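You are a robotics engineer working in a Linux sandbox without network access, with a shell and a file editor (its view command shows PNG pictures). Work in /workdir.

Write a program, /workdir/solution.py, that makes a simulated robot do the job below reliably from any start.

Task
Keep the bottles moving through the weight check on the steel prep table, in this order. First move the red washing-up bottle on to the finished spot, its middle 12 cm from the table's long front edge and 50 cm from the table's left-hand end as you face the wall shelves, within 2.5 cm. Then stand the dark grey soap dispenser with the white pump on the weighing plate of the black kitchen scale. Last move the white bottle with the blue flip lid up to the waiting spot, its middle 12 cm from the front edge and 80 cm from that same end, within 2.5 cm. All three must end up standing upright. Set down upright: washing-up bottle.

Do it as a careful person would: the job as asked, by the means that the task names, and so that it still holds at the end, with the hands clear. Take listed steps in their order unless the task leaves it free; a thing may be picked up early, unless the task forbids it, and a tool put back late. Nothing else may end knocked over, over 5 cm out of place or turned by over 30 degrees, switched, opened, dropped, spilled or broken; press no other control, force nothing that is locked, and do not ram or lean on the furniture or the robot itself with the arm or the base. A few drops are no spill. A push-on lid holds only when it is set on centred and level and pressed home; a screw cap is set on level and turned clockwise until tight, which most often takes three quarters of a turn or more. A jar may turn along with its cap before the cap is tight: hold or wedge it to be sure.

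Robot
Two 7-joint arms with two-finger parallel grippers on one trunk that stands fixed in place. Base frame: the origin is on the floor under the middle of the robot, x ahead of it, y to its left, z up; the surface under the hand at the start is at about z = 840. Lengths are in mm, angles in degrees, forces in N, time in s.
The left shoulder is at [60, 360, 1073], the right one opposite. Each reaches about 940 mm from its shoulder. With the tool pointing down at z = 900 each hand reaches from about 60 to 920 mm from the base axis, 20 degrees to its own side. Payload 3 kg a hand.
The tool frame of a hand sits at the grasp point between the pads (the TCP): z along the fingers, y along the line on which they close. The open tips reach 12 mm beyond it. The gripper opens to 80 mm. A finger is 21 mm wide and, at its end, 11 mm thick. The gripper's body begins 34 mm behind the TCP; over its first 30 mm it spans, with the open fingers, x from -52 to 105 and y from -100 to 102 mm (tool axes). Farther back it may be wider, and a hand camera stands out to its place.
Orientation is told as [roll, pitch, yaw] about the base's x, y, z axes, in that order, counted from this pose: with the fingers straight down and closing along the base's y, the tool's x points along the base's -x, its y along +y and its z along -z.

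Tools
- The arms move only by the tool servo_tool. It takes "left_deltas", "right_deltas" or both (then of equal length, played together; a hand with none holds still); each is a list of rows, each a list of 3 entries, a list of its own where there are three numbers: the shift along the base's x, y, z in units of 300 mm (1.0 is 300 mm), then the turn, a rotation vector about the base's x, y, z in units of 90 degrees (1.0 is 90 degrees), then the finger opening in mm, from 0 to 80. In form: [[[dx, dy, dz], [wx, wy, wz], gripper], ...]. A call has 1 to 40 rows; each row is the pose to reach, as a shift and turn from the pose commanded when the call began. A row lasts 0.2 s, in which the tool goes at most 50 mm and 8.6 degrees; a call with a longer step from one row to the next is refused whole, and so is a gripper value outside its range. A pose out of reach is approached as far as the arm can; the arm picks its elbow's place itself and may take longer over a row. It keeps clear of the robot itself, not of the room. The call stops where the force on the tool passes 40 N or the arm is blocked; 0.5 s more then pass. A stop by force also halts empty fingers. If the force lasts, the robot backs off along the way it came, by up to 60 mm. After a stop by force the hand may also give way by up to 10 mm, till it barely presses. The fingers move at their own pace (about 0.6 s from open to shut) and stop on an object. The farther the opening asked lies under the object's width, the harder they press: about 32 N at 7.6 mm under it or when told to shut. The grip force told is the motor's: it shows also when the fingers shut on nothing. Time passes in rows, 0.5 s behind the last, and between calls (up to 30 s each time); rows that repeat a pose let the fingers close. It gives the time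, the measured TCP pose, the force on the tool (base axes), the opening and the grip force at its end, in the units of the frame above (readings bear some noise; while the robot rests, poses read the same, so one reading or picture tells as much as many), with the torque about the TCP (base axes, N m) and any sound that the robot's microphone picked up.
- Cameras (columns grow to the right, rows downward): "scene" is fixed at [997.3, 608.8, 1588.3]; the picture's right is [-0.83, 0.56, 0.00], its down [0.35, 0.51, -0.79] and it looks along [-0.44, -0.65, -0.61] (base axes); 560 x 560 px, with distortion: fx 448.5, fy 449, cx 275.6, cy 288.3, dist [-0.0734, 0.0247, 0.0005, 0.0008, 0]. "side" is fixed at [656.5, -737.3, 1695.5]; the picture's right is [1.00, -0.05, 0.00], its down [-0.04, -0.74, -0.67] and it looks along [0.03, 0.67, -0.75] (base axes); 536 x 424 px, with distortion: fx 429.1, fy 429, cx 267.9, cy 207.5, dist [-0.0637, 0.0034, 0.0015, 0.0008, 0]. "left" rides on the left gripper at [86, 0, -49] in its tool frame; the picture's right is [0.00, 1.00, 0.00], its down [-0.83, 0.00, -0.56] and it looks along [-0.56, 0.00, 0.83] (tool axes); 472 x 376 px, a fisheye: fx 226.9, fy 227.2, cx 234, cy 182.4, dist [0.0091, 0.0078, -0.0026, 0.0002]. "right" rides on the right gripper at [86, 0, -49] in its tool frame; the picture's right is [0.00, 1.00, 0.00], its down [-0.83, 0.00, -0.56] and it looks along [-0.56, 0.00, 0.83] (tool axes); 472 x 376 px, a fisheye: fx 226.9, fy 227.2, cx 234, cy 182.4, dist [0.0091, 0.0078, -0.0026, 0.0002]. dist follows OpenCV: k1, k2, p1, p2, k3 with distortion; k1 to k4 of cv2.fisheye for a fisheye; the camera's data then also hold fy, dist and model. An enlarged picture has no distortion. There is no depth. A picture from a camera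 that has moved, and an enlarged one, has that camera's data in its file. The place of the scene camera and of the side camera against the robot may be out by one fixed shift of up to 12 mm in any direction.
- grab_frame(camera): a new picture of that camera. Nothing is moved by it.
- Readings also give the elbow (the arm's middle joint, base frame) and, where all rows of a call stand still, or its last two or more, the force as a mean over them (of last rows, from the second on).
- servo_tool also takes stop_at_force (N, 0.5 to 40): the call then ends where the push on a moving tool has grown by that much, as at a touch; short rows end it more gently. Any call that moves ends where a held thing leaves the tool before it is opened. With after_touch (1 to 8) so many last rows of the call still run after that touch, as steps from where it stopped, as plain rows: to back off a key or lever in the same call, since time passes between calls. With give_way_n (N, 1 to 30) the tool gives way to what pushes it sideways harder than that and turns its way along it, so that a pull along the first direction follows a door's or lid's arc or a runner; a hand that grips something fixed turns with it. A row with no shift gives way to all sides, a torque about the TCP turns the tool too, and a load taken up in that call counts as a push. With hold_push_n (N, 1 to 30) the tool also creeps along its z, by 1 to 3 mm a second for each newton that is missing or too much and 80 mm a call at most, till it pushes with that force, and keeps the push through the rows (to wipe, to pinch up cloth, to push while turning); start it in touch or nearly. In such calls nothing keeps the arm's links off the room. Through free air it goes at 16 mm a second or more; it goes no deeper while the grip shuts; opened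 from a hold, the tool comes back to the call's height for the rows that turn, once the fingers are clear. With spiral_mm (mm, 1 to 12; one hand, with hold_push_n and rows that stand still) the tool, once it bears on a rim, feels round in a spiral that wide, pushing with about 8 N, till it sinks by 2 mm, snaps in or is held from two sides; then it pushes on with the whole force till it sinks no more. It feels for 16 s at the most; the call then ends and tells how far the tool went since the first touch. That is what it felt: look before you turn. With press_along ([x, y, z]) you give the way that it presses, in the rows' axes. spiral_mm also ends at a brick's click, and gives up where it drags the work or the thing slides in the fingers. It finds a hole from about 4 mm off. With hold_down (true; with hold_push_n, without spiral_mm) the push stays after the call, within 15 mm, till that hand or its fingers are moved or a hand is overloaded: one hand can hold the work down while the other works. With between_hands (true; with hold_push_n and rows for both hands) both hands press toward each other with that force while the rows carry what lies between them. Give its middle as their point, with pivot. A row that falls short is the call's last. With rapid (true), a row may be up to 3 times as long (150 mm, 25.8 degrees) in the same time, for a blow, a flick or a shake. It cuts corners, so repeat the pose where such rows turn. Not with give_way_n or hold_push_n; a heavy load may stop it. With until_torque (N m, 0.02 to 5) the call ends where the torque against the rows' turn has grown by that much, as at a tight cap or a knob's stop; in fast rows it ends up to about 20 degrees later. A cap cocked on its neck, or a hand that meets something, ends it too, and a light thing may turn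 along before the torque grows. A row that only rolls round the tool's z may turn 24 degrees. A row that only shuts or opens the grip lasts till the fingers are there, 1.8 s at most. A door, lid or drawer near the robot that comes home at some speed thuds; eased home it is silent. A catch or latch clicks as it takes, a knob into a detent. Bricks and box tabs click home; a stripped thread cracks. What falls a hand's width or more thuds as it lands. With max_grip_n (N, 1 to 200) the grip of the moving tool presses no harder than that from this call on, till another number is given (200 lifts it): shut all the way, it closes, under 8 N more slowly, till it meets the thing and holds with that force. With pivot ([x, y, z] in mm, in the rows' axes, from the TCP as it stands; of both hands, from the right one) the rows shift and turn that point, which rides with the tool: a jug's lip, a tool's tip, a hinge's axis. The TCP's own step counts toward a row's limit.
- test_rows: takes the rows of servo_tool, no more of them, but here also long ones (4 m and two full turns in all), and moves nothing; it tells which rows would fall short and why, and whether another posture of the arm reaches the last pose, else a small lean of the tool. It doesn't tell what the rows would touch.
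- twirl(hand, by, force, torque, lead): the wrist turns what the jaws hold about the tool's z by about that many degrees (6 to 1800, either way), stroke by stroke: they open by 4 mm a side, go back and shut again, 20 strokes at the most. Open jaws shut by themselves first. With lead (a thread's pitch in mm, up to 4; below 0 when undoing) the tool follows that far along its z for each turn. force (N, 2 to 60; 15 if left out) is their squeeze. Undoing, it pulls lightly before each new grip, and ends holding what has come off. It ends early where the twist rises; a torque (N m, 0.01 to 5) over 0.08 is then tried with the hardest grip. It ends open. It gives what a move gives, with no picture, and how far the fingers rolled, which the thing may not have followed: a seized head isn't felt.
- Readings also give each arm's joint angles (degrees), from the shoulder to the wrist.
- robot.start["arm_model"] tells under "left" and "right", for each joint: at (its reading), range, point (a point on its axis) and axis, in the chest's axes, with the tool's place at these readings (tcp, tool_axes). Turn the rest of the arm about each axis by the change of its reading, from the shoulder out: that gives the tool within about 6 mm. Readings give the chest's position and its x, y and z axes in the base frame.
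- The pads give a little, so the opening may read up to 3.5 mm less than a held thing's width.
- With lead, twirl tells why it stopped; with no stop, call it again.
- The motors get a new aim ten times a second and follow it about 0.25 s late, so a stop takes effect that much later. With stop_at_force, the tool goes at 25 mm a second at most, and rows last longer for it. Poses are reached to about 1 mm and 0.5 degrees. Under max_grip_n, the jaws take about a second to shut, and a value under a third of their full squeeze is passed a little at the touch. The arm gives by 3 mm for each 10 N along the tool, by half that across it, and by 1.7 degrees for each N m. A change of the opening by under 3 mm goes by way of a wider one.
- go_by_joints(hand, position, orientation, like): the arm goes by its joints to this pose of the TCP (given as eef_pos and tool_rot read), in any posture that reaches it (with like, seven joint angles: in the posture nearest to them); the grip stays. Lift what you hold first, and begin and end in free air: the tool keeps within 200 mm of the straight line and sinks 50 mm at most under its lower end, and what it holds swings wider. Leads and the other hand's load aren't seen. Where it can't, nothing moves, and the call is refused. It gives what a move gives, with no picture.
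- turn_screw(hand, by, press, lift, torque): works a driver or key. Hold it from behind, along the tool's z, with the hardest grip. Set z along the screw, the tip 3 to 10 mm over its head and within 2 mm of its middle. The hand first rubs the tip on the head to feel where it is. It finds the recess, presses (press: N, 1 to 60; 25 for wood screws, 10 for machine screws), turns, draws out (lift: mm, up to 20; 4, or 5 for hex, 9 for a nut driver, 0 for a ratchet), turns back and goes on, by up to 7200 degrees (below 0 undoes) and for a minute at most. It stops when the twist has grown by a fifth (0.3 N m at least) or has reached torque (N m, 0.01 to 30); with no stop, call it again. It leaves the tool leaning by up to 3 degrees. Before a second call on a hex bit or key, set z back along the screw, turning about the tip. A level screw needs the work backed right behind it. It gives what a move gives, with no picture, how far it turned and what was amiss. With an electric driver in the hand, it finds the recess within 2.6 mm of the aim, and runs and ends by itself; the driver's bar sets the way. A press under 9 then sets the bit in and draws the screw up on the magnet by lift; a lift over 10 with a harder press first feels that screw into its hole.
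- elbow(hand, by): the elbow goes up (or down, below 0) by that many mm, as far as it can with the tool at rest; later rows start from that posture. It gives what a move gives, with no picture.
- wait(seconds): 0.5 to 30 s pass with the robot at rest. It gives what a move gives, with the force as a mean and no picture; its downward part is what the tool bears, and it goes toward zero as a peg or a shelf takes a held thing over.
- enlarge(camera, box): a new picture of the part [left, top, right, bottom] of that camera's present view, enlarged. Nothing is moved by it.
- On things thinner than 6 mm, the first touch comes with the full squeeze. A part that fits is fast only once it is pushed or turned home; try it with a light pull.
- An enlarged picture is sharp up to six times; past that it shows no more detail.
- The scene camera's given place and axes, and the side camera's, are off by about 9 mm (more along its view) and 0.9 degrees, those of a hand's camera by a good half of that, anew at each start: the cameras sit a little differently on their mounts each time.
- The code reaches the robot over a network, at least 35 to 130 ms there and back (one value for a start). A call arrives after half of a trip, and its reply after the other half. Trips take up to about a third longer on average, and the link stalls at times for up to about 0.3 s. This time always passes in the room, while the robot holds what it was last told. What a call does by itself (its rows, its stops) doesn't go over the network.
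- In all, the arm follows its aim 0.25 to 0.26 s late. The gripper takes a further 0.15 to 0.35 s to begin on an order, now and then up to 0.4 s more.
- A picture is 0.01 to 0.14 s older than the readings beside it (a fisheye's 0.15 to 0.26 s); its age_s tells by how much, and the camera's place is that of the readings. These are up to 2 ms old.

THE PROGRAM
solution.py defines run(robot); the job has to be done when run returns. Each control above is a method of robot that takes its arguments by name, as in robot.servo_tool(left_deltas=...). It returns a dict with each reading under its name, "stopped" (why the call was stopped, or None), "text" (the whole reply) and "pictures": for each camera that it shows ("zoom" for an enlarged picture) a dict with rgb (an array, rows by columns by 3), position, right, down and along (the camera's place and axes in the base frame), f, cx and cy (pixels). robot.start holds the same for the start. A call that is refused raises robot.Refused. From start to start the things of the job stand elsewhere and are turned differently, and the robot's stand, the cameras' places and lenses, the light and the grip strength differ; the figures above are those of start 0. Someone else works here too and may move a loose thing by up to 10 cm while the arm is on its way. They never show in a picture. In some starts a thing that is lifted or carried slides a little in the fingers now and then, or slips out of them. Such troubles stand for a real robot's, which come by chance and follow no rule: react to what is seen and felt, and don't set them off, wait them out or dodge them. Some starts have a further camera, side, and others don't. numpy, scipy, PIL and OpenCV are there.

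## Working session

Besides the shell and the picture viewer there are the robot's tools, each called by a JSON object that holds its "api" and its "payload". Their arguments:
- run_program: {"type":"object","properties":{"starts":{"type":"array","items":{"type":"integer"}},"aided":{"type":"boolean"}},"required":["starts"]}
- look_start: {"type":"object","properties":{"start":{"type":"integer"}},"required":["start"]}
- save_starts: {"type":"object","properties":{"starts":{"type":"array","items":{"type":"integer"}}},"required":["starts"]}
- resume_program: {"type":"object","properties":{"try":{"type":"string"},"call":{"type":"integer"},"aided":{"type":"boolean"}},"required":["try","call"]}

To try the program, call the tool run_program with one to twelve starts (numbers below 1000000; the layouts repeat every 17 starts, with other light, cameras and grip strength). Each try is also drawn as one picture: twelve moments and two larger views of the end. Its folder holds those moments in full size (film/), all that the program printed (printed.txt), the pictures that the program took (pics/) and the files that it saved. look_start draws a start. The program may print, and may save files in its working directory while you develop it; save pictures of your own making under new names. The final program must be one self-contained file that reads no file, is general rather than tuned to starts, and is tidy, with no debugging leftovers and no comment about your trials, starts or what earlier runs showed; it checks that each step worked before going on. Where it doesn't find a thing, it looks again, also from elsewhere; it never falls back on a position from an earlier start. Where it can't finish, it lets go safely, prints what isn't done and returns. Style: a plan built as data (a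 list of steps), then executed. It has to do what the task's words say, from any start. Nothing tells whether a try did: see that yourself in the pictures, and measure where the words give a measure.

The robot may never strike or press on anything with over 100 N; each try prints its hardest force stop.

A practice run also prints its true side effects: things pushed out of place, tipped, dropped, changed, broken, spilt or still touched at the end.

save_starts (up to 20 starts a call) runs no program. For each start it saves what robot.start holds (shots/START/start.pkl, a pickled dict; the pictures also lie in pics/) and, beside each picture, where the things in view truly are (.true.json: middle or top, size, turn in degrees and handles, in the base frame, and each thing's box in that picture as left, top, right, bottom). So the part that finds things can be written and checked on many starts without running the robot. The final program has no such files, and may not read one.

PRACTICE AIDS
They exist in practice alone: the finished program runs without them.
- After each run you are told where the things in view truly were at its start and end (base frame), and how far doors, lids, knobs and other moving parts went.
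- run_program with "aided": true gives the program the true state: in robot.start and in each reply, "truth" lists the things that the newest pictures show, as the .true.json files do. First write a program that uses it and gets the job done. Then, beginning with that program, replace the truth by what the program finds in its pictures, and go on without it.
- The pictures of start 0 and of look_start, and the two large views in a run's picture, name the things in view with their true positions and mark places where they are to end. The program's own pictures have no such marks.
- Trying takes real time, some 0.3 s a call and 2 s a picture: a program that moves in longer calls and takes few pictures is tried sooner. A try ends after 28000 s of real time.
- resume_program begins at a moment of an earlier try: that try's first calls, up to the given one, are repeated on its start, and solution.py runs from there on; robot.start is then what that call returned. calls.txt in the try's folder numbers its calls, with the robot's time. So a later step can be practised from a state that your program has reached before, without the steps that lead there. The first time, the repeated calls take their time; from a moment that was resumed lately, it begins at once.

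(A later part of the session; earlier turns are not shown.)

```bash
cd /workdir; ls; ls src dev runs; cat src/10_head.py src/30_arm.py
```

```text
dev
pics
runs
shots
solution.py
src
start0
viz
dev:
geo.py
lib0.py
mont.py
plantest.py
slip.py
summ.py

runs:
002_start0
003_start0
003_start11
003_start3
003_start6
003_start7
003_start9
004_start0
004_start3
004_start6
005_start0
005_start11

src:
10_head.py
30_arm.py
40_plan.py
"""Moves three bottles through the weight check on the steel prep table.

The hand cameras find the table, the scale and the bottles by fitting shape
models. A bottle is gripped by its cap or collar and carried slowly, just
above the surface, on a planned route, while its weight is watched. Lengths
are in mm, angles in degrees, forces in N; places are in the base frame.
"""
from dataclasses import dataclass, replace

import cv2
import numpy as np
from scipy import ndimage, sparse
from scipy.sparse.csgraph import dijkstra
from scipy.spatial.transform import Rotation

HANDS = ("left", "right")
SIDE = {"left": 1.0, "right": -1.0}
UP = np.array([0.0, 0.0, 1.0])

TABLE_Z = 840.0
FRONT_STRIP = 270.0      # depth of the working strip; equipment stands behind it
SCALE_HALF = (110.0, 85.0)
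SCALE_HEIGHT = 18.0
PLATE_MIDDLE = (18.0, 0.0)      # in the scale's frame, x away from its display
TARE_BUTTON = (-86.0, -55.0)
NOZZLE_TURN = -118.0     # the pump's nozzle against the dispenser's long axis


class Trouble(Exception):
    """A step cannot be finished."""


def wrap(angle, period=360.0):
    return (angle + period / 2) % period - period / 2


def turn2(angle):
    c, s = np.cos(np.radians(angle)), np.sin(np.radians(angle))
    return np.array([[c, -s], [s, c]])


def unit(v):
    return v / np.maximum(np.linalg.norm(v, axis=-1, keepdims=True), 1e-9)


@dataclass(frozen=True, eq=False)
class Place:
    """Where a thing stands: the middle of its foot and its turn."""
    x: float
    y: float
    yaw: float = 0.0
    z: float = TABLE_Z

    @property
    def xy(self):
        return np.array([self.x, self.y])

    def to_base(self, local):
        return self.xy + np.asarray(local) @ turn2(self.yaw).T

    def to_local(self, xy):
        return (np.asarray(xy) - self.xy) @ turn2(self.yaw)

    def outside(self, xy, half, rounding=0.0):
        """Signed distance from a rounded rectangle that lies at this place."""
        q = np.abs(self.to_local(xy)) - half + rounding
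        return (np.linalg.norm(np.maximum(q, 0), axis=-1)
                + np.minimum(q.max(axis=-1), 0) - rounding)


@dataclass(frozen=True, eq=False)
class Bottle:
    name: str
    half: tuple          # half length and half thickness of the body
    rounding: float
    height: float
    top_radius: float
    grip_height: float
    grip_width: tuple    # finger openings that mean a good hold
    weight: float
    spheres: tuple       # (height, radius) of balls that enclose it

    @property
    def radius(self):
        return np.hypot(*(np.array(self.half) - self.rounding)) + self.rounding


RED = Bottle("red washing-up bottle", (39, 25), 25, 225, 10, 200, (26, 34), 5.2,
             ((35, 42), (80, 42), (125, 42), (168, 30), (206, 21)))
SOAP = Bottle("soap dispenser", (43.5, 28), 18, 174.5, 13.5, 145, (23, 31), 4.2,
              ((45, 55), (95, 55), (142, 46)))
WHITE = Bottle("white bottle", (40, 23), 18, 215, 19.5, 196, (36, 46), 6.7,
               ((35, 46), (80, 46), (125, 46), (165, 34), (194, 29)))
BOTTLES = (RED, WHITE, SOAP)
SCALE = "kitchen scale"
TABLE = "prep table"     # its place: the front left corner, x towards the wall


# ---------------------------------------------------------------- the arms
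# A hand's pose is (x, y, z, azimuth, tilt): the fingers lean from straight
# down by the tilt towards the azimuth, and close along a level line.

PALM = 34.0              # from the grasp point back to the gripper's body
APPROACH = 70.0          # length of the straight way in and out of a grasp
CARRY_HEIGHT = 12.0
OPEN = 80.0


def tool_axes(azimuth, tilt):
    """The tool's x, y and z axes as the columns of a matrix."""
    a, t = np.broadcast_arrays(np.radians(azimuth), np.radians(tilt))
    z = np.stack([np.sin(t) * np.cos(a), np.sin(t) * np.sin(a), -np.cos(t)], -1)
    y = np.stack([-np.sin(a), np.cos(a), 0 * a], -1)
    return np.stack([np.cross(y, z), y, z], -1)


def backed_off(pose):
    out = np.array(pose, float)
    out[..., :3] -= APPROACH * tool_axes(out[..., 3], out[..., 4])[..., 2]
    return out


def raised(pose):
    """The pose lifted until the fingers and the camera pass over every bottle."""
    out = np.array(pose, float)
    lowest = TABLE_Z + RED.height + 45 + 60 * np.sin(np.radians(out[..., 4]))
    out[..., 2] = np.maximum(out[..., 2], lowest)
    return out


def grasp_height(bottle, tilt):
    """Height of the grasp above the foot that keeps the palm off the top."""
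    t = np.radians(tilt)
    depth = (PALM - 4 - bottle.top_radius * np.sin(t)) / np.cos(t)
    return max(bottle.grip_height, bottle.height - depth)


def in_steps(poses, shift, turn):
    """The poses after the first, with others between them to keep steps short."""
    out = []
    for a, b in zip(poses, poses[1:]):
        n = max(np.linalg.norm((b - a)[:3]) / shift, np.linalg.norm((b - a)[3:]) / turn, 1)
        out.extend(np.linspace(a, b, int(np.ceil(n)) + 1)[1:])
    return out


class Arm:
    """One arm, with its last readings and the pose it was last told to take."""

    def __init__(self, robot, hand):
        self.robot, self.hand = robot, hand
        self.reply = robot.start
        self.opening = OPEN
        self.aim = self.pose()

    def read(self, name):
        return np.array(self.reply[f"{self.hand}_{name}"], float)

    def axes(self):
        turn = Rotation.from_euler("xyz", self.read("tool_rot"), degrees=True)
        return turn.as_matrix() @ tool_axes(0, 0)

    def pose(self):
        axes = self.axes()
        azimuth = np.degrees(np.arctan2(-axes[0, 1], axes[1, 1]))
        tilt = np.degrees(np.arctan2(-axes[2, 0], -axes[2, 2]))
        return np.array([*self.read("eef_pos"), azimuth, tilt])

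    def load(self):
        return -self.read("force")[2]

    def rows(self, poses, start_axes):
        rows = []
        for p in poses:
            turn = Rotation.from_matrix(tool_axes(*p[3:]) @ start_axes.T)
            rows.append([((p[:3] - self.aim[:3]) / 300).tolist(),
                         (turn.as_rotvec(degrees=True) / 90).tolist(), self.opening])
        return {f"{self.hand}_deltas": rows}

    def can_follow(self, poses):
        steps = in_steps([self.aim, *poses], 400, 60)[:40]
        reply = self.robot.test_rows(**self.rows(steps, tool_axes(*self.aim[3:])))
        return "fall short" not in reply["text"]

    def move(self, *poses, shift=40, turn=7, settle=0, feel=None):
        """Goes through the poses; says whether it got to the last one.

        With feel, it stops where the force on the tool changes by that much.
        """
        steps = in_steps([self.aim, *poses], shift, turn)
        steps += steps[-1:] * settle
        while steps:
            turned = np.array([np.abs(p[3:] - self.aim[3:]).sum() for p in steps[:40]])
            count = int(np.argmax(turned > 150)) or len(turned)
            part, steps = steps[:count], steps[count:]
            options = {"stop_at_force": feel} if feel else {}
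            self.reply = self.robot.servo_tool(
                **self.rows(part, tool_axes(*self.aim[3:])), **options)
            miss = self.pose() - part[-1]
            short = np.linalg.norm(miss[:3]) > 6 or np.abs(miss[3:]).max() > 3
            if self.reply["stopped"] or short:
                self.aim = self.pose()
                return False
            self.aim = part[-1] + 0.4 * miss
        return True

    def set_fingers(self, opening):
        self.opening = opening
        self.move(self.aim, settle=2)
        return float(self.read("width"))

    def rest(self, seconds=0.6):
        self.reply = self.robot.wait(seconds=seconds)

    def travel(self, pose):
        """Goes to a pose by way of the free air above the bottles."""
        pose = np.array(pose, float)
        return self.move(raised(self.aim), raised(pose), pose)
```

```bash
cd /workdir; cat src/40_plan.py; cat dev/plantest.py; cat dev/geo.py
```

```text
# ---------------------------------------------------------------- routes

UPPER_ARM, FOREARM = 326.6, 392.8
WRIST_BACK, WRIST_ASIDE = 207.0, 88.0
HAND_BOXES = np.array([      # lower and upper corners in the tool frame
    [[-12, -54, -34], [12, 54, 12]],        # open fingers
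    [[-32, -104, -126], [32, 104, -34]],    # gripper body
    [[-54, -24, -95], [-30, 24, -34]],      # box on its far side
    [[30, -30, -95], [118, 30, -30]],       # camera
    [[-92, -35, -165], [0, 35, -115]],      # knob on the flange
    [[-50, -50, -290], [50, 50, -100]],     # last two joints
], float)
CELL, TURN_STEP = 15.0, 15.0
TURN_COST = 1.2              # costs are in mm of free travel
REGRASP_COST = 500.0
PLATE_SLACK = 28.0           # how far from the plate's middle the dispenser may go


def segment_distance(point, a, b):
    along = np.clip(((point - a) * (b - a)).sum(-1) / ((b - a) ** 2).sum(-1), 0, 1)
    return np.linalg.norm(a + along[:, None] * (b - a) - point, axis=-1)


def arm_clearance(hand, poses, others):
    """Gap between the arm and the bottles at each pose; -inf where out of reach."""
    shoulder = np.array([60.0, 360.0 * SIDE[hand], 1073.0])
    axes = tool_axes(poses[:, 3], poses[:, 4])
    along = axes[..., 2]
    flange = poses[:, :3] - WRIST_BACK * along
    outward = unit((flange - shoulder) * [1, 1, 0])
    aside = unit(outward - (outward * along).sum(-1, keepdims=True) * along)
    wrist = flange - WRIST_ASIDE * aside
    span = np.linalg.norm(wrist - shoulder, axis=-1)
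    swing = np.abs(wrap(poses[:, 3] - np.degrees(np.arctan2(outward[:, 1], outward[:, 0]))))
    tilt = poses[:, 4]
    ok = (span < 710) & (span > 280 + 2.5 * tilt) & (swing < 105 - 1.2 * tilt)

    axes, along, aside, wrist = axes[ok], along[ok], aside[ok], wrist[ok]
    span = span[ok, None]
    line = (wrist - shoulder) / span
    reach = (UPPER_ARM ** 2 - FOREARM ** 2 + span ** 2) / (2 * span)
    bend = np.sqrt(UPPER_ARM ** 2 - reach ** 2)
    elbow = shoulder + reach * line + 0.7 * bend * unit(UP - line[:, 2:] * line)
    inward = SIDE[hand] * np.cross(along, aside)
    inner, outer = wrist + 90 * inward, wrist - 25 * inward
    gap = np.full(len(wrist), 200.0)
    for bottle, place in others.items():
        for height, radius in bottle.spheres:
            centre = np.array([place.x, place.y, place.z + height])
            local = np.einsum("nij,ni->nj", axes, centre - poses[ok, :3])[:, None]
            excess = np.maximum(np.maximum(HAND_BOXES[:, 0] - local, local - HAND_BOXES[:, 1]), 0)
            nearest = np.minimum.reduce([
                np.linalg.norm(excess, axis=-1).min(axis=1),
                segment_distance(centre, inner, outer) - 55,
                segment_distance(centre, wrist, elbow) - 60,
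                segment_distance(centre, inner, elbow) - 50])
            gap = np.minimum(gap, nearest - radius)
    out = np.full(len(poses), -np.inf)
    out[ok] = gap
    return out


def crowding(gap, comfortable):
    return (np.maximum(comfortable - gap, 0) / 10) ** 2


class Carry:
    """The cost of carrying one bottle with one hand at one tilt.

    A state is (x, y, azimuth): the bottle's place and the hand's turn.
    """

    def __init__(self, world, bottle, hand, tilt):
        self.world, self.bottle, self.hand, self.tilt = world, bottle, hand, tilt
        self.start = world[bottle]
        self.others = {b: world[b] for b in BOTTLES if b is not bottle}
        self.least_gap = min(8.0, self.load_gap(self.start.xy[None])[0] - 2)

    def scale_gap(self, xy):
        return self.world[SCALE].outside(xy, SCALE_HALF, 15)

    def surface(self, xy):
        """Height of what lies under the bottle or is about to."""
        near = self.scale_gap(xy) < self.bottle.radius + 12
        return TABLE_Z + SCALE_HEIGHT * (near & (self.bottle is SOAP))

    def poses(self, states, surface):
        states = np.atleast_2d(states)
        z = np.broadcast_to(surface + grasp_height(self.bottle, self.tilt), len(states))
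        return np.column_stack([states[:, :2], z, states[:, 2], np.full(len(states), self.tilt)])

    def load_gap(self, xy):
        gaps = [p.outside(xy, b.half, b.rounding) for b, p in self.others.items()]
        if self.bottle is not SOAP:
            gaps.append(self.scale_gap(xy))
        return np.min(gaps, axis=0) - self.bottle.radius

    def ground_cost(self, xy):
        """Keeps the bottle off its neighbours, the edge and the equipment."""
        gap = self.load_gap(xy)
        depth = self.world[TABLE].to_local(xy)[:, 0]
        behind = crowding(FRONT_STRIP - self.bottle.radius - depth, 10) * 2
        if self.bottle is SOAP:
            scale = self.world[SCALE]
            in_line = np.abs(scale.to_local(xy)[:, 1]) < SCALE_HALF[1] - self.bottle.radius
            behind = np.where(in_line & (self.scale_gap(xy) < 80), 0, behind)
            button = np.linalg.norm(xy - scale.to_base(TARE_BUTTON), axis=-1)
            behind = behind + crowding(button - self.bottle.radius, 25)
        cost = crowding(gap, 35) + crowding(depth, 70) + behind
        return np.where((gap < self.least_gap) | (depth < 0) | (behind > 80), np.inf, cost)

    def cost(self, states):
        """Cost of a mm of travel at each state."""
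        cost = 1 + self.ground_cost(states[:, :2])
        free = np.isfinite(cost)
        poses = self.poses(states[free], self.surface(states[free, :2]) + CARRY_HEIGHT)
        gap = arm_clearance(self.hand, poses, self.others)
        cost[free] += np.where(gap < 8, np.inf, crowding(gap, 30))
        return cost

    def access_cost(self, states, surface):
        """Cost of bringing the open hand in or out at each state."""
        grasp = self.poses(states, surface)
        hover = backed_off(grasp)
        way = [grasp, (grasp + hover) / 2, hover, (hover + raised(hover)) / 2, raised(hover)]
        gap = np.min([arm_clearance(self.hand, p, self.others) for p in way], axis=0)
        return np.where(gap < 10, np.inf, 30 * crowding(gap, 30))

    def grip_cost(self, azimuths):
        """Keeps the fingers off the pump's nozzle and the flip lid's tab."""
        if self.bottle is SOAP:
            off = wrap(azimuths - self.start.yaw - NOZZLE_TURN, 360 if self.tilt else 180)
            return np.where(np.abs(off) > (46 if self.tilt else 16), np.inf, np.abs(off))
        if self.bottle is WHITE:
            return np.where(np.abs(wrap(azimuths - self.start.yaw, 180)) < 44, 150.0, 0.0)
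        return np.zeros(len(azimuths))

    def way_cost(self, a, b):
        length = np.linalg.norm((b - a) * [1, 1, TURN_COST])
        return length * self.cost(np.linspace(a, b, int(length / 4) + 2)).mean()

    def straightened(self, path):
        costs = np.cumsum([0] + [self.way_cost(a, b) for a, b in zip(path, path[1:])])
        out, i = [path[0]], 0
        while i < len(path) - 1:
            i = next((j for j in range(len(path) - 1, i + 1, -1)
                      if self.way_cost(path[i], path[j]) <= 1.03 * (costs[j] - costs[i])), i + 1)
            out.append(path[i])
        return np.array(out)


@dataclass
class Leg:
    """One pick, carry and set-down."""
    cost: float
    carry: Carry
    path: np.ndarray
    surface: float           # height of what the bottle is set down on


class Search:
    """Cheapest routes for a carry, on a grid of states round the bottle's place."""

    def __init__(self, carry, towards):
        self.carry = carry
        start = carry.start
        low = np.minimum(start.xy, towards) - 200
        high = np.maximum(start.xy, towards) + 200
        self.origin = ((start.xy - low) // CELL).astype(int)
        ticks = [start.xy[i] + CELL * np.arange(-self.origin[i], (high[i] - start.xy[i]) / CELL)
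                 for i in (0, 1)]
        phase = wrap(start.yaw + NOZZLE_TURN * (carry.bottle is SOAP), TURN_STEP)
        self.azimuths = phase + np.arange(-180, 180, TURN_STEP)
        self.states = np.stack(np.meshgrid(*ticks, self.azimuths, indexing="ij"), -1)
        self.shape = self.states.shape[:3]
        self.costs = carry.cost(self.states.reshape(-1, 3))
        index = np.arange(self.costs.size).reshape(self.shape)
        links = []
        for step in ((1, 0, 0), (0, 1, 0), (1, 1, 0), (1, -1, 0), (0, 0, 1)):
            a = index[tuple(slice(max(-s, 0), n - max(s, 0)) for s, n in zip(step, self.shape))]
            b = index[tuple(slice(max(s, 0), n - max(-s, 0)) for s, n in zip(step, self.shape))]
            length = np.linalg.norm(np.multiply(step, [CELL, CELL, TURN_STEP * TURN_COST]))
            weight = length * (self.costs[a] + self.costs[b]) / 2
            links.append(np.stack([a, b, weight])[:, np.isfinite(weight)])
        self.links = np.hstack(links)

    def with_access(self, costs, surface):
        """Adds the cost of the hand's way in or out to a grid of costs."""
        costs = np.where(np.isfinite(self.costs.reshape(self.shape)), costs, np.inf)
        open_ = np.isfinite(costs)
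        costs[open_] += self.carry.access_cost(self.states[open_], surface)
        return costs

    def cost_to(self, end_costs):
        """For each state, the cost of going on to an end, and the next state."""
        n = self.costs.size
        ends = np.flatnonzero(np.isfinite(end_costs))
        a, b, weight = np.hstack([self.links, [np.full(len(ends), n), ends,
                                               end_costs.ravel()[ends] + 1e5]])
        graph = sparse.csr_matrix((weight, (a.astype(int), b.astype(int))), (n + 1, n + 1))
        total, following = dijkstra(graph, directed=False, indices=n, return_predecessors=True)
        return total[:n].reshape(self.shape) - 1e5, following

    def best_leg(self, end_costs, surface, allowed=True):
        total, following = self.cost_to(self.with_access(end_costs, surface))
        first = (total[tuple(self.origin)] + self.carry.grip_cost(self.azimuths)
                 + self.carry.access_cost(self.states[tuple(self.origin)], self.carry.start.z))
        first = np.where(allowed, first, np.inf)
        if not np.isfinite(first.min()):
            return None
        node, nodes = np.ravel_multi_index((*self.origin, first.argmin()), self.shape), []
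        while node < self.costs.size:
            nodes.append(node)
            node = following[node]
        return Leg(first.min(), self.carry, self.states.reshape(-1, 3)[nodes], surface)


def leg_to_spot(world, bottle, spot, hands):
    """The cheapest leg that ends with the bottle on a spot of the table."""
    for tilt in (0, 20, 35):
        legs = []
        for hand in hands:
            search = Search(Carry(world, bottle, hand, tilt), spot)
            off = np.linalg.norm(search.states[..., :2] - spot, axis=-1)
            legs.append(search.best_leg(np.where(off < 0.75 * CELL, off, np.inf), TABLE_Z))
        leg = min(filter(None, legs), key=lambda leg: leg.cost, default=None)
        if leg:
            leg.path = np.vstack([leg.path, [*spot, leg.path[-1, 2]]])
            return leg
    return None


def leg_to_scale(world, hands):
    """The dispenser's next leg: on to the plate, or first to a better stand.

    Only a leaning hand reaches the plate, and it must come from behind the
    nozzle; where it can't, an upright hand first turns and shifts the dispenser.
    """
    plate = world[SCALE].to_base(PLATE_MIDDLE)
    top = TABLE_Z + SCALE_HEIGHT
    legs, onward = [], np.inf
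    for hand in hands:
        for tilt in (30, 42):
            search = Search(Carry(world, SOAP, hand, tilt), plate)
            off = np.linalg.norm(search.states[..., :2] - plate, axis=-1)
            ends = np.where(off < PLATE_SLACK, 8 * off, np.inf)
            legs.append(search.best_leg(ends, top))
            total, _ = search.cost_to(search.with_access(ends, top))
            on_table = search.carry.scale_gap(search.states[..., :2]) > SOAP.radius + 25
            total = np.where(on_table, total + 30 * (search.costs.reshape(search.shape) - 1), np.inf)
            onward = np.minimum(onward, search.with_access(total, TABLE_Z))
    direct = min(filter(None, legs), key=lambda leg: leg.cost, default=None)
    if direct and direct.cost < onward.min() + REGRASP_COST:
        return direct
    for hand in hands:
        search = Search(Carry(world, SOAP, hand, 0), plate)
        for off in (-15, 0, 15, 165, 180, 195):
            ends = np.roll(onward, -round(off / TURN_STEP), axis=2) + REGRASP_COST
            nozzle = search.azimuths + off - world[SOAP].yaw - NOZZLE_TURN
            legs.append(search.best_leg(ends, TABLE_Z, np.abs(wrap(nozzle)) < 1))
    return min(filter(None, legs), key=lambda leg: leg.cost, default=None)
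import json,glob,time,sys
exec(''.join(open(f'/workdir/src/{f}').read() for f in ['10_head.py','30_arm.py','40_plan.py']))
NAMES={'washing-up liquid':RED,'grey soap dispenser':SOAP,'cream cleaner':WHITE}
def world_of(s):
    T={}
    for f in glob.glob(f'/workdir/shots/{s}/pics/*.true.json'):
        for t in json.load(open(f))['things']: T[t['name']]=t
    w={b:Place(*T[n]['centre'][:2],T[n]['yaw']) for n,b in NAMES.items()}
    p=T['kitchen scale pan']['top']; w[SCALE]=Place(p[0]-18,p[1]); f=T['front of the prep table']['top']; w[TABLE]=Place(f[0]-130,f[1]+870)
    return w
def show(l,t):
    if l is None: print('   NONE'); return
    p=l.carry.straightened(l.path); print('  ',l.carry.bottle.name[:5],l.carry.hand,l.carry.tilt,round(l.cost),np.round(p).astype(int).tolist(),'%.1fs'%(time.time()-t))
def apply(w,l):
    b=l.carry.bottle; w[b]=Place(*l.path[-1,:2],w[b].yaw+l.path[-1,2]-l.path[0,2],l.surface)
if __name__=='__main__':
  for s in range(17):
    w=world_of(s); print(s,w[SCALE].to_base(PLATE_MIDDLE))
    t=time.time(); l=leg_to_spot(w,RED,w[TABLE].to_base((120,-500)),HANDS); show(l,t); apply(w,l)
    for k in range(3):
        t=time.time(); l=leg_to_scale(w,HANDS); show(l,t)
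        if l is None: break
        apply(w,l)
        if l.surface>850: break
    t=time.time(); l=leg_to_spot(w,WHITE,w[TABLE].to_base((120,-800)),HANDS); show(l,t)
import numpy as np, cv2, json, pickle, glob
def load(png):
    c=json.load(open(png[:-4]+'.json')); c={k:(np.array(v,float) if isinstance(v,list) else v) for k,v in c.items()}
    c['rgb']=cv2.imread(png)[:,:,::-1].copy(); return c
def proj(c,P):
    P=np.asarray(P,float); d=P-c['position']
    x,y,z=d@c['right'],d@c['down'],d@c['along']
    k=c.get('dist'); fy=c.get('fy',c['f'])
    if c.get('model')=='fisheye':
        r=np.hypot(x,y)+1e-9; t=np.arctan2(r,z); t2=t*t
        s=t*(1+t2*(k[0]+t2*(k[1]+t2*(k[2]+t2*k[3]))))/r; a,b=x*s,y*s
    else:
        a,b=x/z,y/z
        if k is not None:
            r2=a*a+b*b; s=1+r2*(k[0]+r2*(k[1]+r2*k[4]))
            a,b=a*s+2*k[2]*a*b+k[3]*(r2+2*a*a),b*s+k[2]*(r2+2*b*b)+2*k[3]*a*b
    return np.stack([c['cx']+c['f']*a,c['cy']+fy*b],-1)
def plane(c,o,eu,ev,ur,vr,k=3,grid=10):
    u=np.arange(ur[0],ur[1],1/k); v=np.arange(vr[1],vr[0],-1/k)
    P=np.array(o)+u[None,:,None]*np.array(eu)+v[:,None,None]*np.array(ev)
    m=proj(c,P).astype(np.float32)
    im=cv2.remap(c['rgb'],m[...,0],m[...,1],cv2.INTER_CUBIC)[:,:,::-1].copy()
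    if grid:
        ov=im.copy()
        for a in range(int(np.ceil(ur[0]/grid))*grid,int(ur[1]),grid):
            x=int(round((a-ur[0])*k)); cv2.line(ov,(x,0),(x,im.shape[0]),(0,255,0),1)
            if a%(2*grid)==0: cv2.putText(im,str(a),(x+1,10),0,0.35,(0,0,255),1); cv2.putText(ov,str(a),(x+1,10),0,0.35,(0,0,255),1)
        for a in range(int(np.ceil(vr[0]/grid))*grid,int(vr[1]),grid):
            y=int(round((vr[1]-a)*k)); cv2.line(ov,(0,y),(im.shape[1],y),(0,255,0),1)
            if a%(2*grid)==0: cv2.putText(im,str(a),(0,y-1),0,0.35,(0,0,255),1); cv2.putText(ov,str(a),(0,y-1),0,0.35,(0,0,255),1)
        im=cv2.addWeighted(im,0.75,ov,0.25,0)
    return im
def upright(c,xy,ur=(-60,60),vr=(-20,240),k=3):
    d=np.array([*xy,0])-c['position']; d[2]=0; d/=np.linalg.norm(d)
    return plane(c,[*xy,840],[d[1],-d[0],0],[0,0,1],ur,vr,k)
```

```bash
cd /workdir; cat solution.py; cat dev/lib0.py; cat dev/summ.py; cat shots/0/pics/000_scene.true.json | head -c 3000
```

```text
import numpy as np, pickle, time
from scipy.spatial.transform import Rotation as Rot
R0=np.diag([-1.,1,-1])
def rot_of(rpy): return Rot.from_euler('xyz',rpy,degrees=True).as_matrix()@R0
def aim(az,tilt,roll=0):
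    return (Rot.from_euler('z',az,degrees=True)*Rot.from_euler('y',-tilt,degrees=True)).as_matrix()@R0@Rot.from_euler('z',roll,degrees=True).as_matrix()
class B:
    def pr(s,*a): print(*a,file=open('log.txt','a'))
    def __init__(s,robot):
        s.r=robot; s.last=robot.start; s.g={'left':80,'right':80}; s.log=[]
    def pose(s,h): return np.array(s.last[h+'_eef_pos']),rot_of(s.last[h+'_tool_rot'])
    def call(s,name,**k):
        t=time.time(); o=getattr(s.r,name)(**k)
        if 'left_eef_pos' in o: s.last=o
        s.log.append((name,k,o)); return o
    def move(s,h,p,R=None,g=None,step=40,astep=8,hold=1,**k):
        p0,Ra=s.pose(h); R=Ra if R is None else R
        if g is not None: s.g[h]=g
        d=np.array(p)-p0; w=Rot.from_matrix(R@Ra.T).as_rotvec(degrees=True)
        n=int(max(1,np.ceil(np.linalg.norm(d)/step),np.ceil(np.linalg.norm(w)/astep)))
        rows=[[list(d*i/n/300),list(w*i/n/90),s.g[h]] for i in list(range(1,n+1))+[n]*hold]
        o=s.call('servo_tool',**{h+'_deltas':rows},**k)
        s.pr('move',h,np.round(p),'->',o[h+'_eef_pos'],o[h+'_tool_rot'],o[h+'_joint angles'],'F',o[h+'_force'],'T',o[h+'_torque'],'w',o[h+'_width'],o[h+'_grip_force'],o['stopped'],list(o['pictures']),o['t'])
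        return o
    def save(s): pickle.dump(s.log,open('log.pkl','wb'))
def run(robot):
    b=B(robot); T={}
    def tr(o):
        for t in o.get('truth',[]): T[t['name']]=t
    tr(robot.start)
    def st(tag,n,o):
        tr(o); t=T[n]; h='right'
        b.pr('##',tag,'t',o['t'],'tcp',o[h+'_eef_pos'],'obj',t['centre'],t['yaw'],t['tilt'],'F',o[h+'_force'],'w',o[h+'_width'],o[h+'_grip_force'],'lid',T['cream cleaner flip lid']['now'],'pump',T['soap pump']['now'],(o['stopped'] or '')[:60])
    for hh in ('left','right'):
        p,_=b.pose(hh); b.move(hh,[p[0],p[1],1200])
    b.move('left',[400,550,1200]); h='right'
    def cycle(n,R,z,lift,d):
        for k in range(3):
            tr(b.call('grab_frame',camera=h)); c=np.array(T[n]['centre']); g=np.array([c[0],c[1],840+z])
            if T[n]['tilt']>3: return
            if k==0: b.move(h,g-R[:,2]*70+[0,0,90],R); b.move(h,g-R[:,2]*70,R); b.call('grab_frame',camera=h)
            st('down',n,b.move(h,g,R,step=15,stop_at_force=6)); b.call('grab_frame',camera=h)
            st('shut',n,b.move(h,g,R,g=0,hold=3,max_grip_n=200))
            o=b.move(h,g+[0,0,lift],R,step=6,hold=3); st('lift',n,o)
            if o[h+'_force'][2]<-2:
                for j in range(2):
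                    o=b.move(h,g+[0,0,lift]+np.array(d)*(1-j),R,step=10,hold=0,stop_at_force=2.5); st('carry',n,o)
                    if o['stopped']: break
            p,_=b.pose(h)
            st('wait',n,b.call('wait',seconds=0.6))
            st('lower',n,b.move(h,[p[0],p[1],g[2]-3],R,step=3,hold=0,stop_at_force=2.5))
            p,_=b.pose(h); st('open',n,b.move(h,p,R,g=80,hold=3))
        b.move(h,p-R[:,2]*70,R); b.move(h,p-R[:,2]*70+[0,0,90],R)
    n='cream cleaner'; c=np.array(T[n]['centre'])
    if robot.start['left_eef_pos'][0]==618.2:
      for az in (0,45,90):
        b.move(h,[c[0],c[1],1110],aim(az,0))
        for z in (218,210,204,198,192,187):
            b.move(h,[c[0],c[1],840+z],g=70); st('width az %d z %d'%(az,z),n,b.move(h,[c[0],c[1],840+z],g=0,hold=5,max_grip_n=8)); b.move(h,[c[0],c[1],840+z],g=70,hold=2)
        b.move(h,[c[0],c[1],1110],g=80)
    cycle(n,aim(0,0),188,14,[30,40,0])
    n='grey soap dispenser'; nz=(T[n]['yaw']-118+180)%360-180
    b.move(h,[600,-200,1200],aim(0,0))
    if abs(nz)<70: cycle(n,aim(np.clip(nz,-10,40),42),146,14,[60,0,0])
    b.move(h,[600,-200,1200],aim(0,0))
    nz=(T[n]['yaw']-118+90)%180-90
    cycle(n,aim(nz,0),145,14,[-40,20,0])
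import numpy as np, pickle, time
from scipy.spatial.transform import Rotation as Rot
R0=np.diag([-1.,1,-1])
def rot_of(rpy): return Rot.from_euler('xyz',rpy,degrees=True).as_matrix()@R0
def aim(az,tilt,roll=0):
    return (Rot.from_euler('z',az,degrees=True)*Rot.from_euler('y',-tilt,degrees=True)).as_matrix()@R0@Rot.from_euler('z',roll,degrees=True).as_matrix()
class B:
    def pr(s,*a): print(*a,file=open('log.txt','a'))
    def __init__(s,robot):
        s.r=robot; s.last=robot.start; s.g={'left':80,'right':80}; s.log=[]
    def pose(s,h): return np.array(s.last[h+'_eef_pos']),rot_of(s.last[h+'_tool_rot'])
    def call(s,name,**k):
        t=time.time(); o=getattr(s.r,name)(**k)
        if 'left_eef_pos' in o: s.last=o
        s.log.append((name,k,o)); return o
    def move(s,h,p,R=None,g=None,step=40,astep=8,hold=1,**k):
        p0,Ra=s.pose(h); R=Ra if R is None else R
        if g is not None: s.g[h]=g
        d=np.array(p)-p0; w=Rot.from_matrix(R@Ra.T).as_rotvec(degrees=True)
        n=int(max(1,np.ceil(np.linalg.norm(d)/step),np.ceil(np.linalg.norm(w)/astep)))
        rows=[[list(d*i/n/300),list(w*i/n/90),s.g[h]] for i in list(range(1,n+1))+[n]*hold]
        o=s.call('servo_tool',**{h+'_deltas':rows},**k)
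        s.pr('move',h,np.round(p),'->',o[h+'_eef_pos'],o[h+'_tool_rot'],o[h+'_joint angles'],'F',o[h+'_force'],'T',o[h+'_torque'],'w',o[h+'_width'],o[h+'_grip_force'],o['stopped'],list(o['pictures']),o['t'])
        return o
    def save(s): pickle.dump(s.log,open('log.pkl','wb'))
import pickle,json,glob,sys,numpy as np
for s in range(17):
    d=pickle.load(open(f'shots/{s}/start.pkl','rb'))
    T={}
    for f in glob.glob(f'shots/{s}/pics/*.true.json'):
        for t in json.load(open(f))['things']: T[t['name']]=t
    print('==',s,list(d['pictures']),d['left_eef_pos'],d['left_tool_rot'],d['right_eef_pos'],d['right_tool_rot'],d['chest position'], d['pictures']['scene']['position'],d['pictures']['scene']['rgb'].shape,d['pictures']['left']['rgb'].shape,d['pictures']['left']['model'],d['pictures']['left']['f'])
    for n,t in T.items():
        print('   ',n,t.get('centre',t.get('top')),t.get('size'),t.get('yaw'))
{"time_s": 0.0, "things": [{"name": "washing-up liquid", "centre": [627.0, 286.0, 952.0], "size": [78.0, 50.0, 225.0], "yaw": 0.0, "tilt": 0, "foot_top_z": [840.0, 1065.0], "box": [324, 359, 371, 457]}, {"name": "front of the prep table", "top": [640.0, -180.0, 840.0], "size": [220.0, 1600.0], "yaw": 0.0}, {"name": "grey soap dispenser", "centre": [687.0, -107.0, 912.0], "size": [87.0, 56.0, 144.0], "yaw": 130.0, "tilt": 0, "foot_top_z": [840.0, 984.0], "box": [193, 285, 236, 343]}, {"name": "kitchen scale pan", "top": [918.0, -190.0, 858.0], "size": [146.0, 140.0], "yaw": -90.0}, {"name": "cream cleaner", "centre": [536.0, -447.0, 943.0], "size": [80.0, 46.0, 205.0], "yaw": 0.0, "tilt": 0, "foot_top_z": [840.0, 1045.0], "box": [191, 189, 222, 256]}, {"name": "cream cleaner flip lid", "centre": [536.0, -447.0, 1050.0], "handles": [[536.0, -469.0, 1047.0]], "moves":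 "turns", "axis": [-1.0, 0.0, 0.0], "pivot": [536.0, -427.0, 1047.0], "now": -0.0, "shut_open": [0.0, 150.0], "box": [195, 183, 210, 192]}, {"name": "soap pump", "centre": [693.0, -105.0, 1006.0], "moves": "slides", "axis": [0.0, 0.0, -1.0], "now": -0.0, "shut_open": [0.0, 13.0], "box": [196, 275, 217, 291]}, {"name": "sink plug", "centre": [830.0, 240.0, 858.0], "size": [69.0, 69.0, 37.0], "yaw": 0.0, "tilt": 0, "foot_top_z": [840.0, 877.0], "box": [219, 458, 258, 497]}, {"name": "scrubbing brush", "centre": [849.0, 47.0, 882.0], "size": [163.0, 63.0, 84.0], "yaw": 80.0, "tilt": 0, "foot_top_z": [840.0, 924.0], "handles": [[848.0, 37.0, 915.0]], "box": [161, 361, 202, 437]}, {"name": "sponge", "centre": [910.0, 180.0, 856.0], "corners": [[949.0, 217.0, 843.0], [861.0, 202.0, 843.0], [871.0, 143.0, 843.0], [959.0, 158.0, 857.0]], "top_z": 872.0, "box": [149, 440, 214, 505]}, {"name": "kitchen scale tare button", "centre": [814.0, -245.0, 859.0], "handles": [[814.0, -245.0, 861.0]], "moves": "slides", "axis": [0.0, 0.0, -1.0], "now": -0.0, "shut_open": [0.0, 2.0], "box": [142, 314, 150, 319]}, {"name": "pail lid", "centre": [925.0, 480.0, 844.0], "size": [250.0, 250.0, 8.0], "yaw": 0.0, "tilt": 0, "foot_top_z": [840.0, 848.0], "box": [204, 553, 331, 584]}]}
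```

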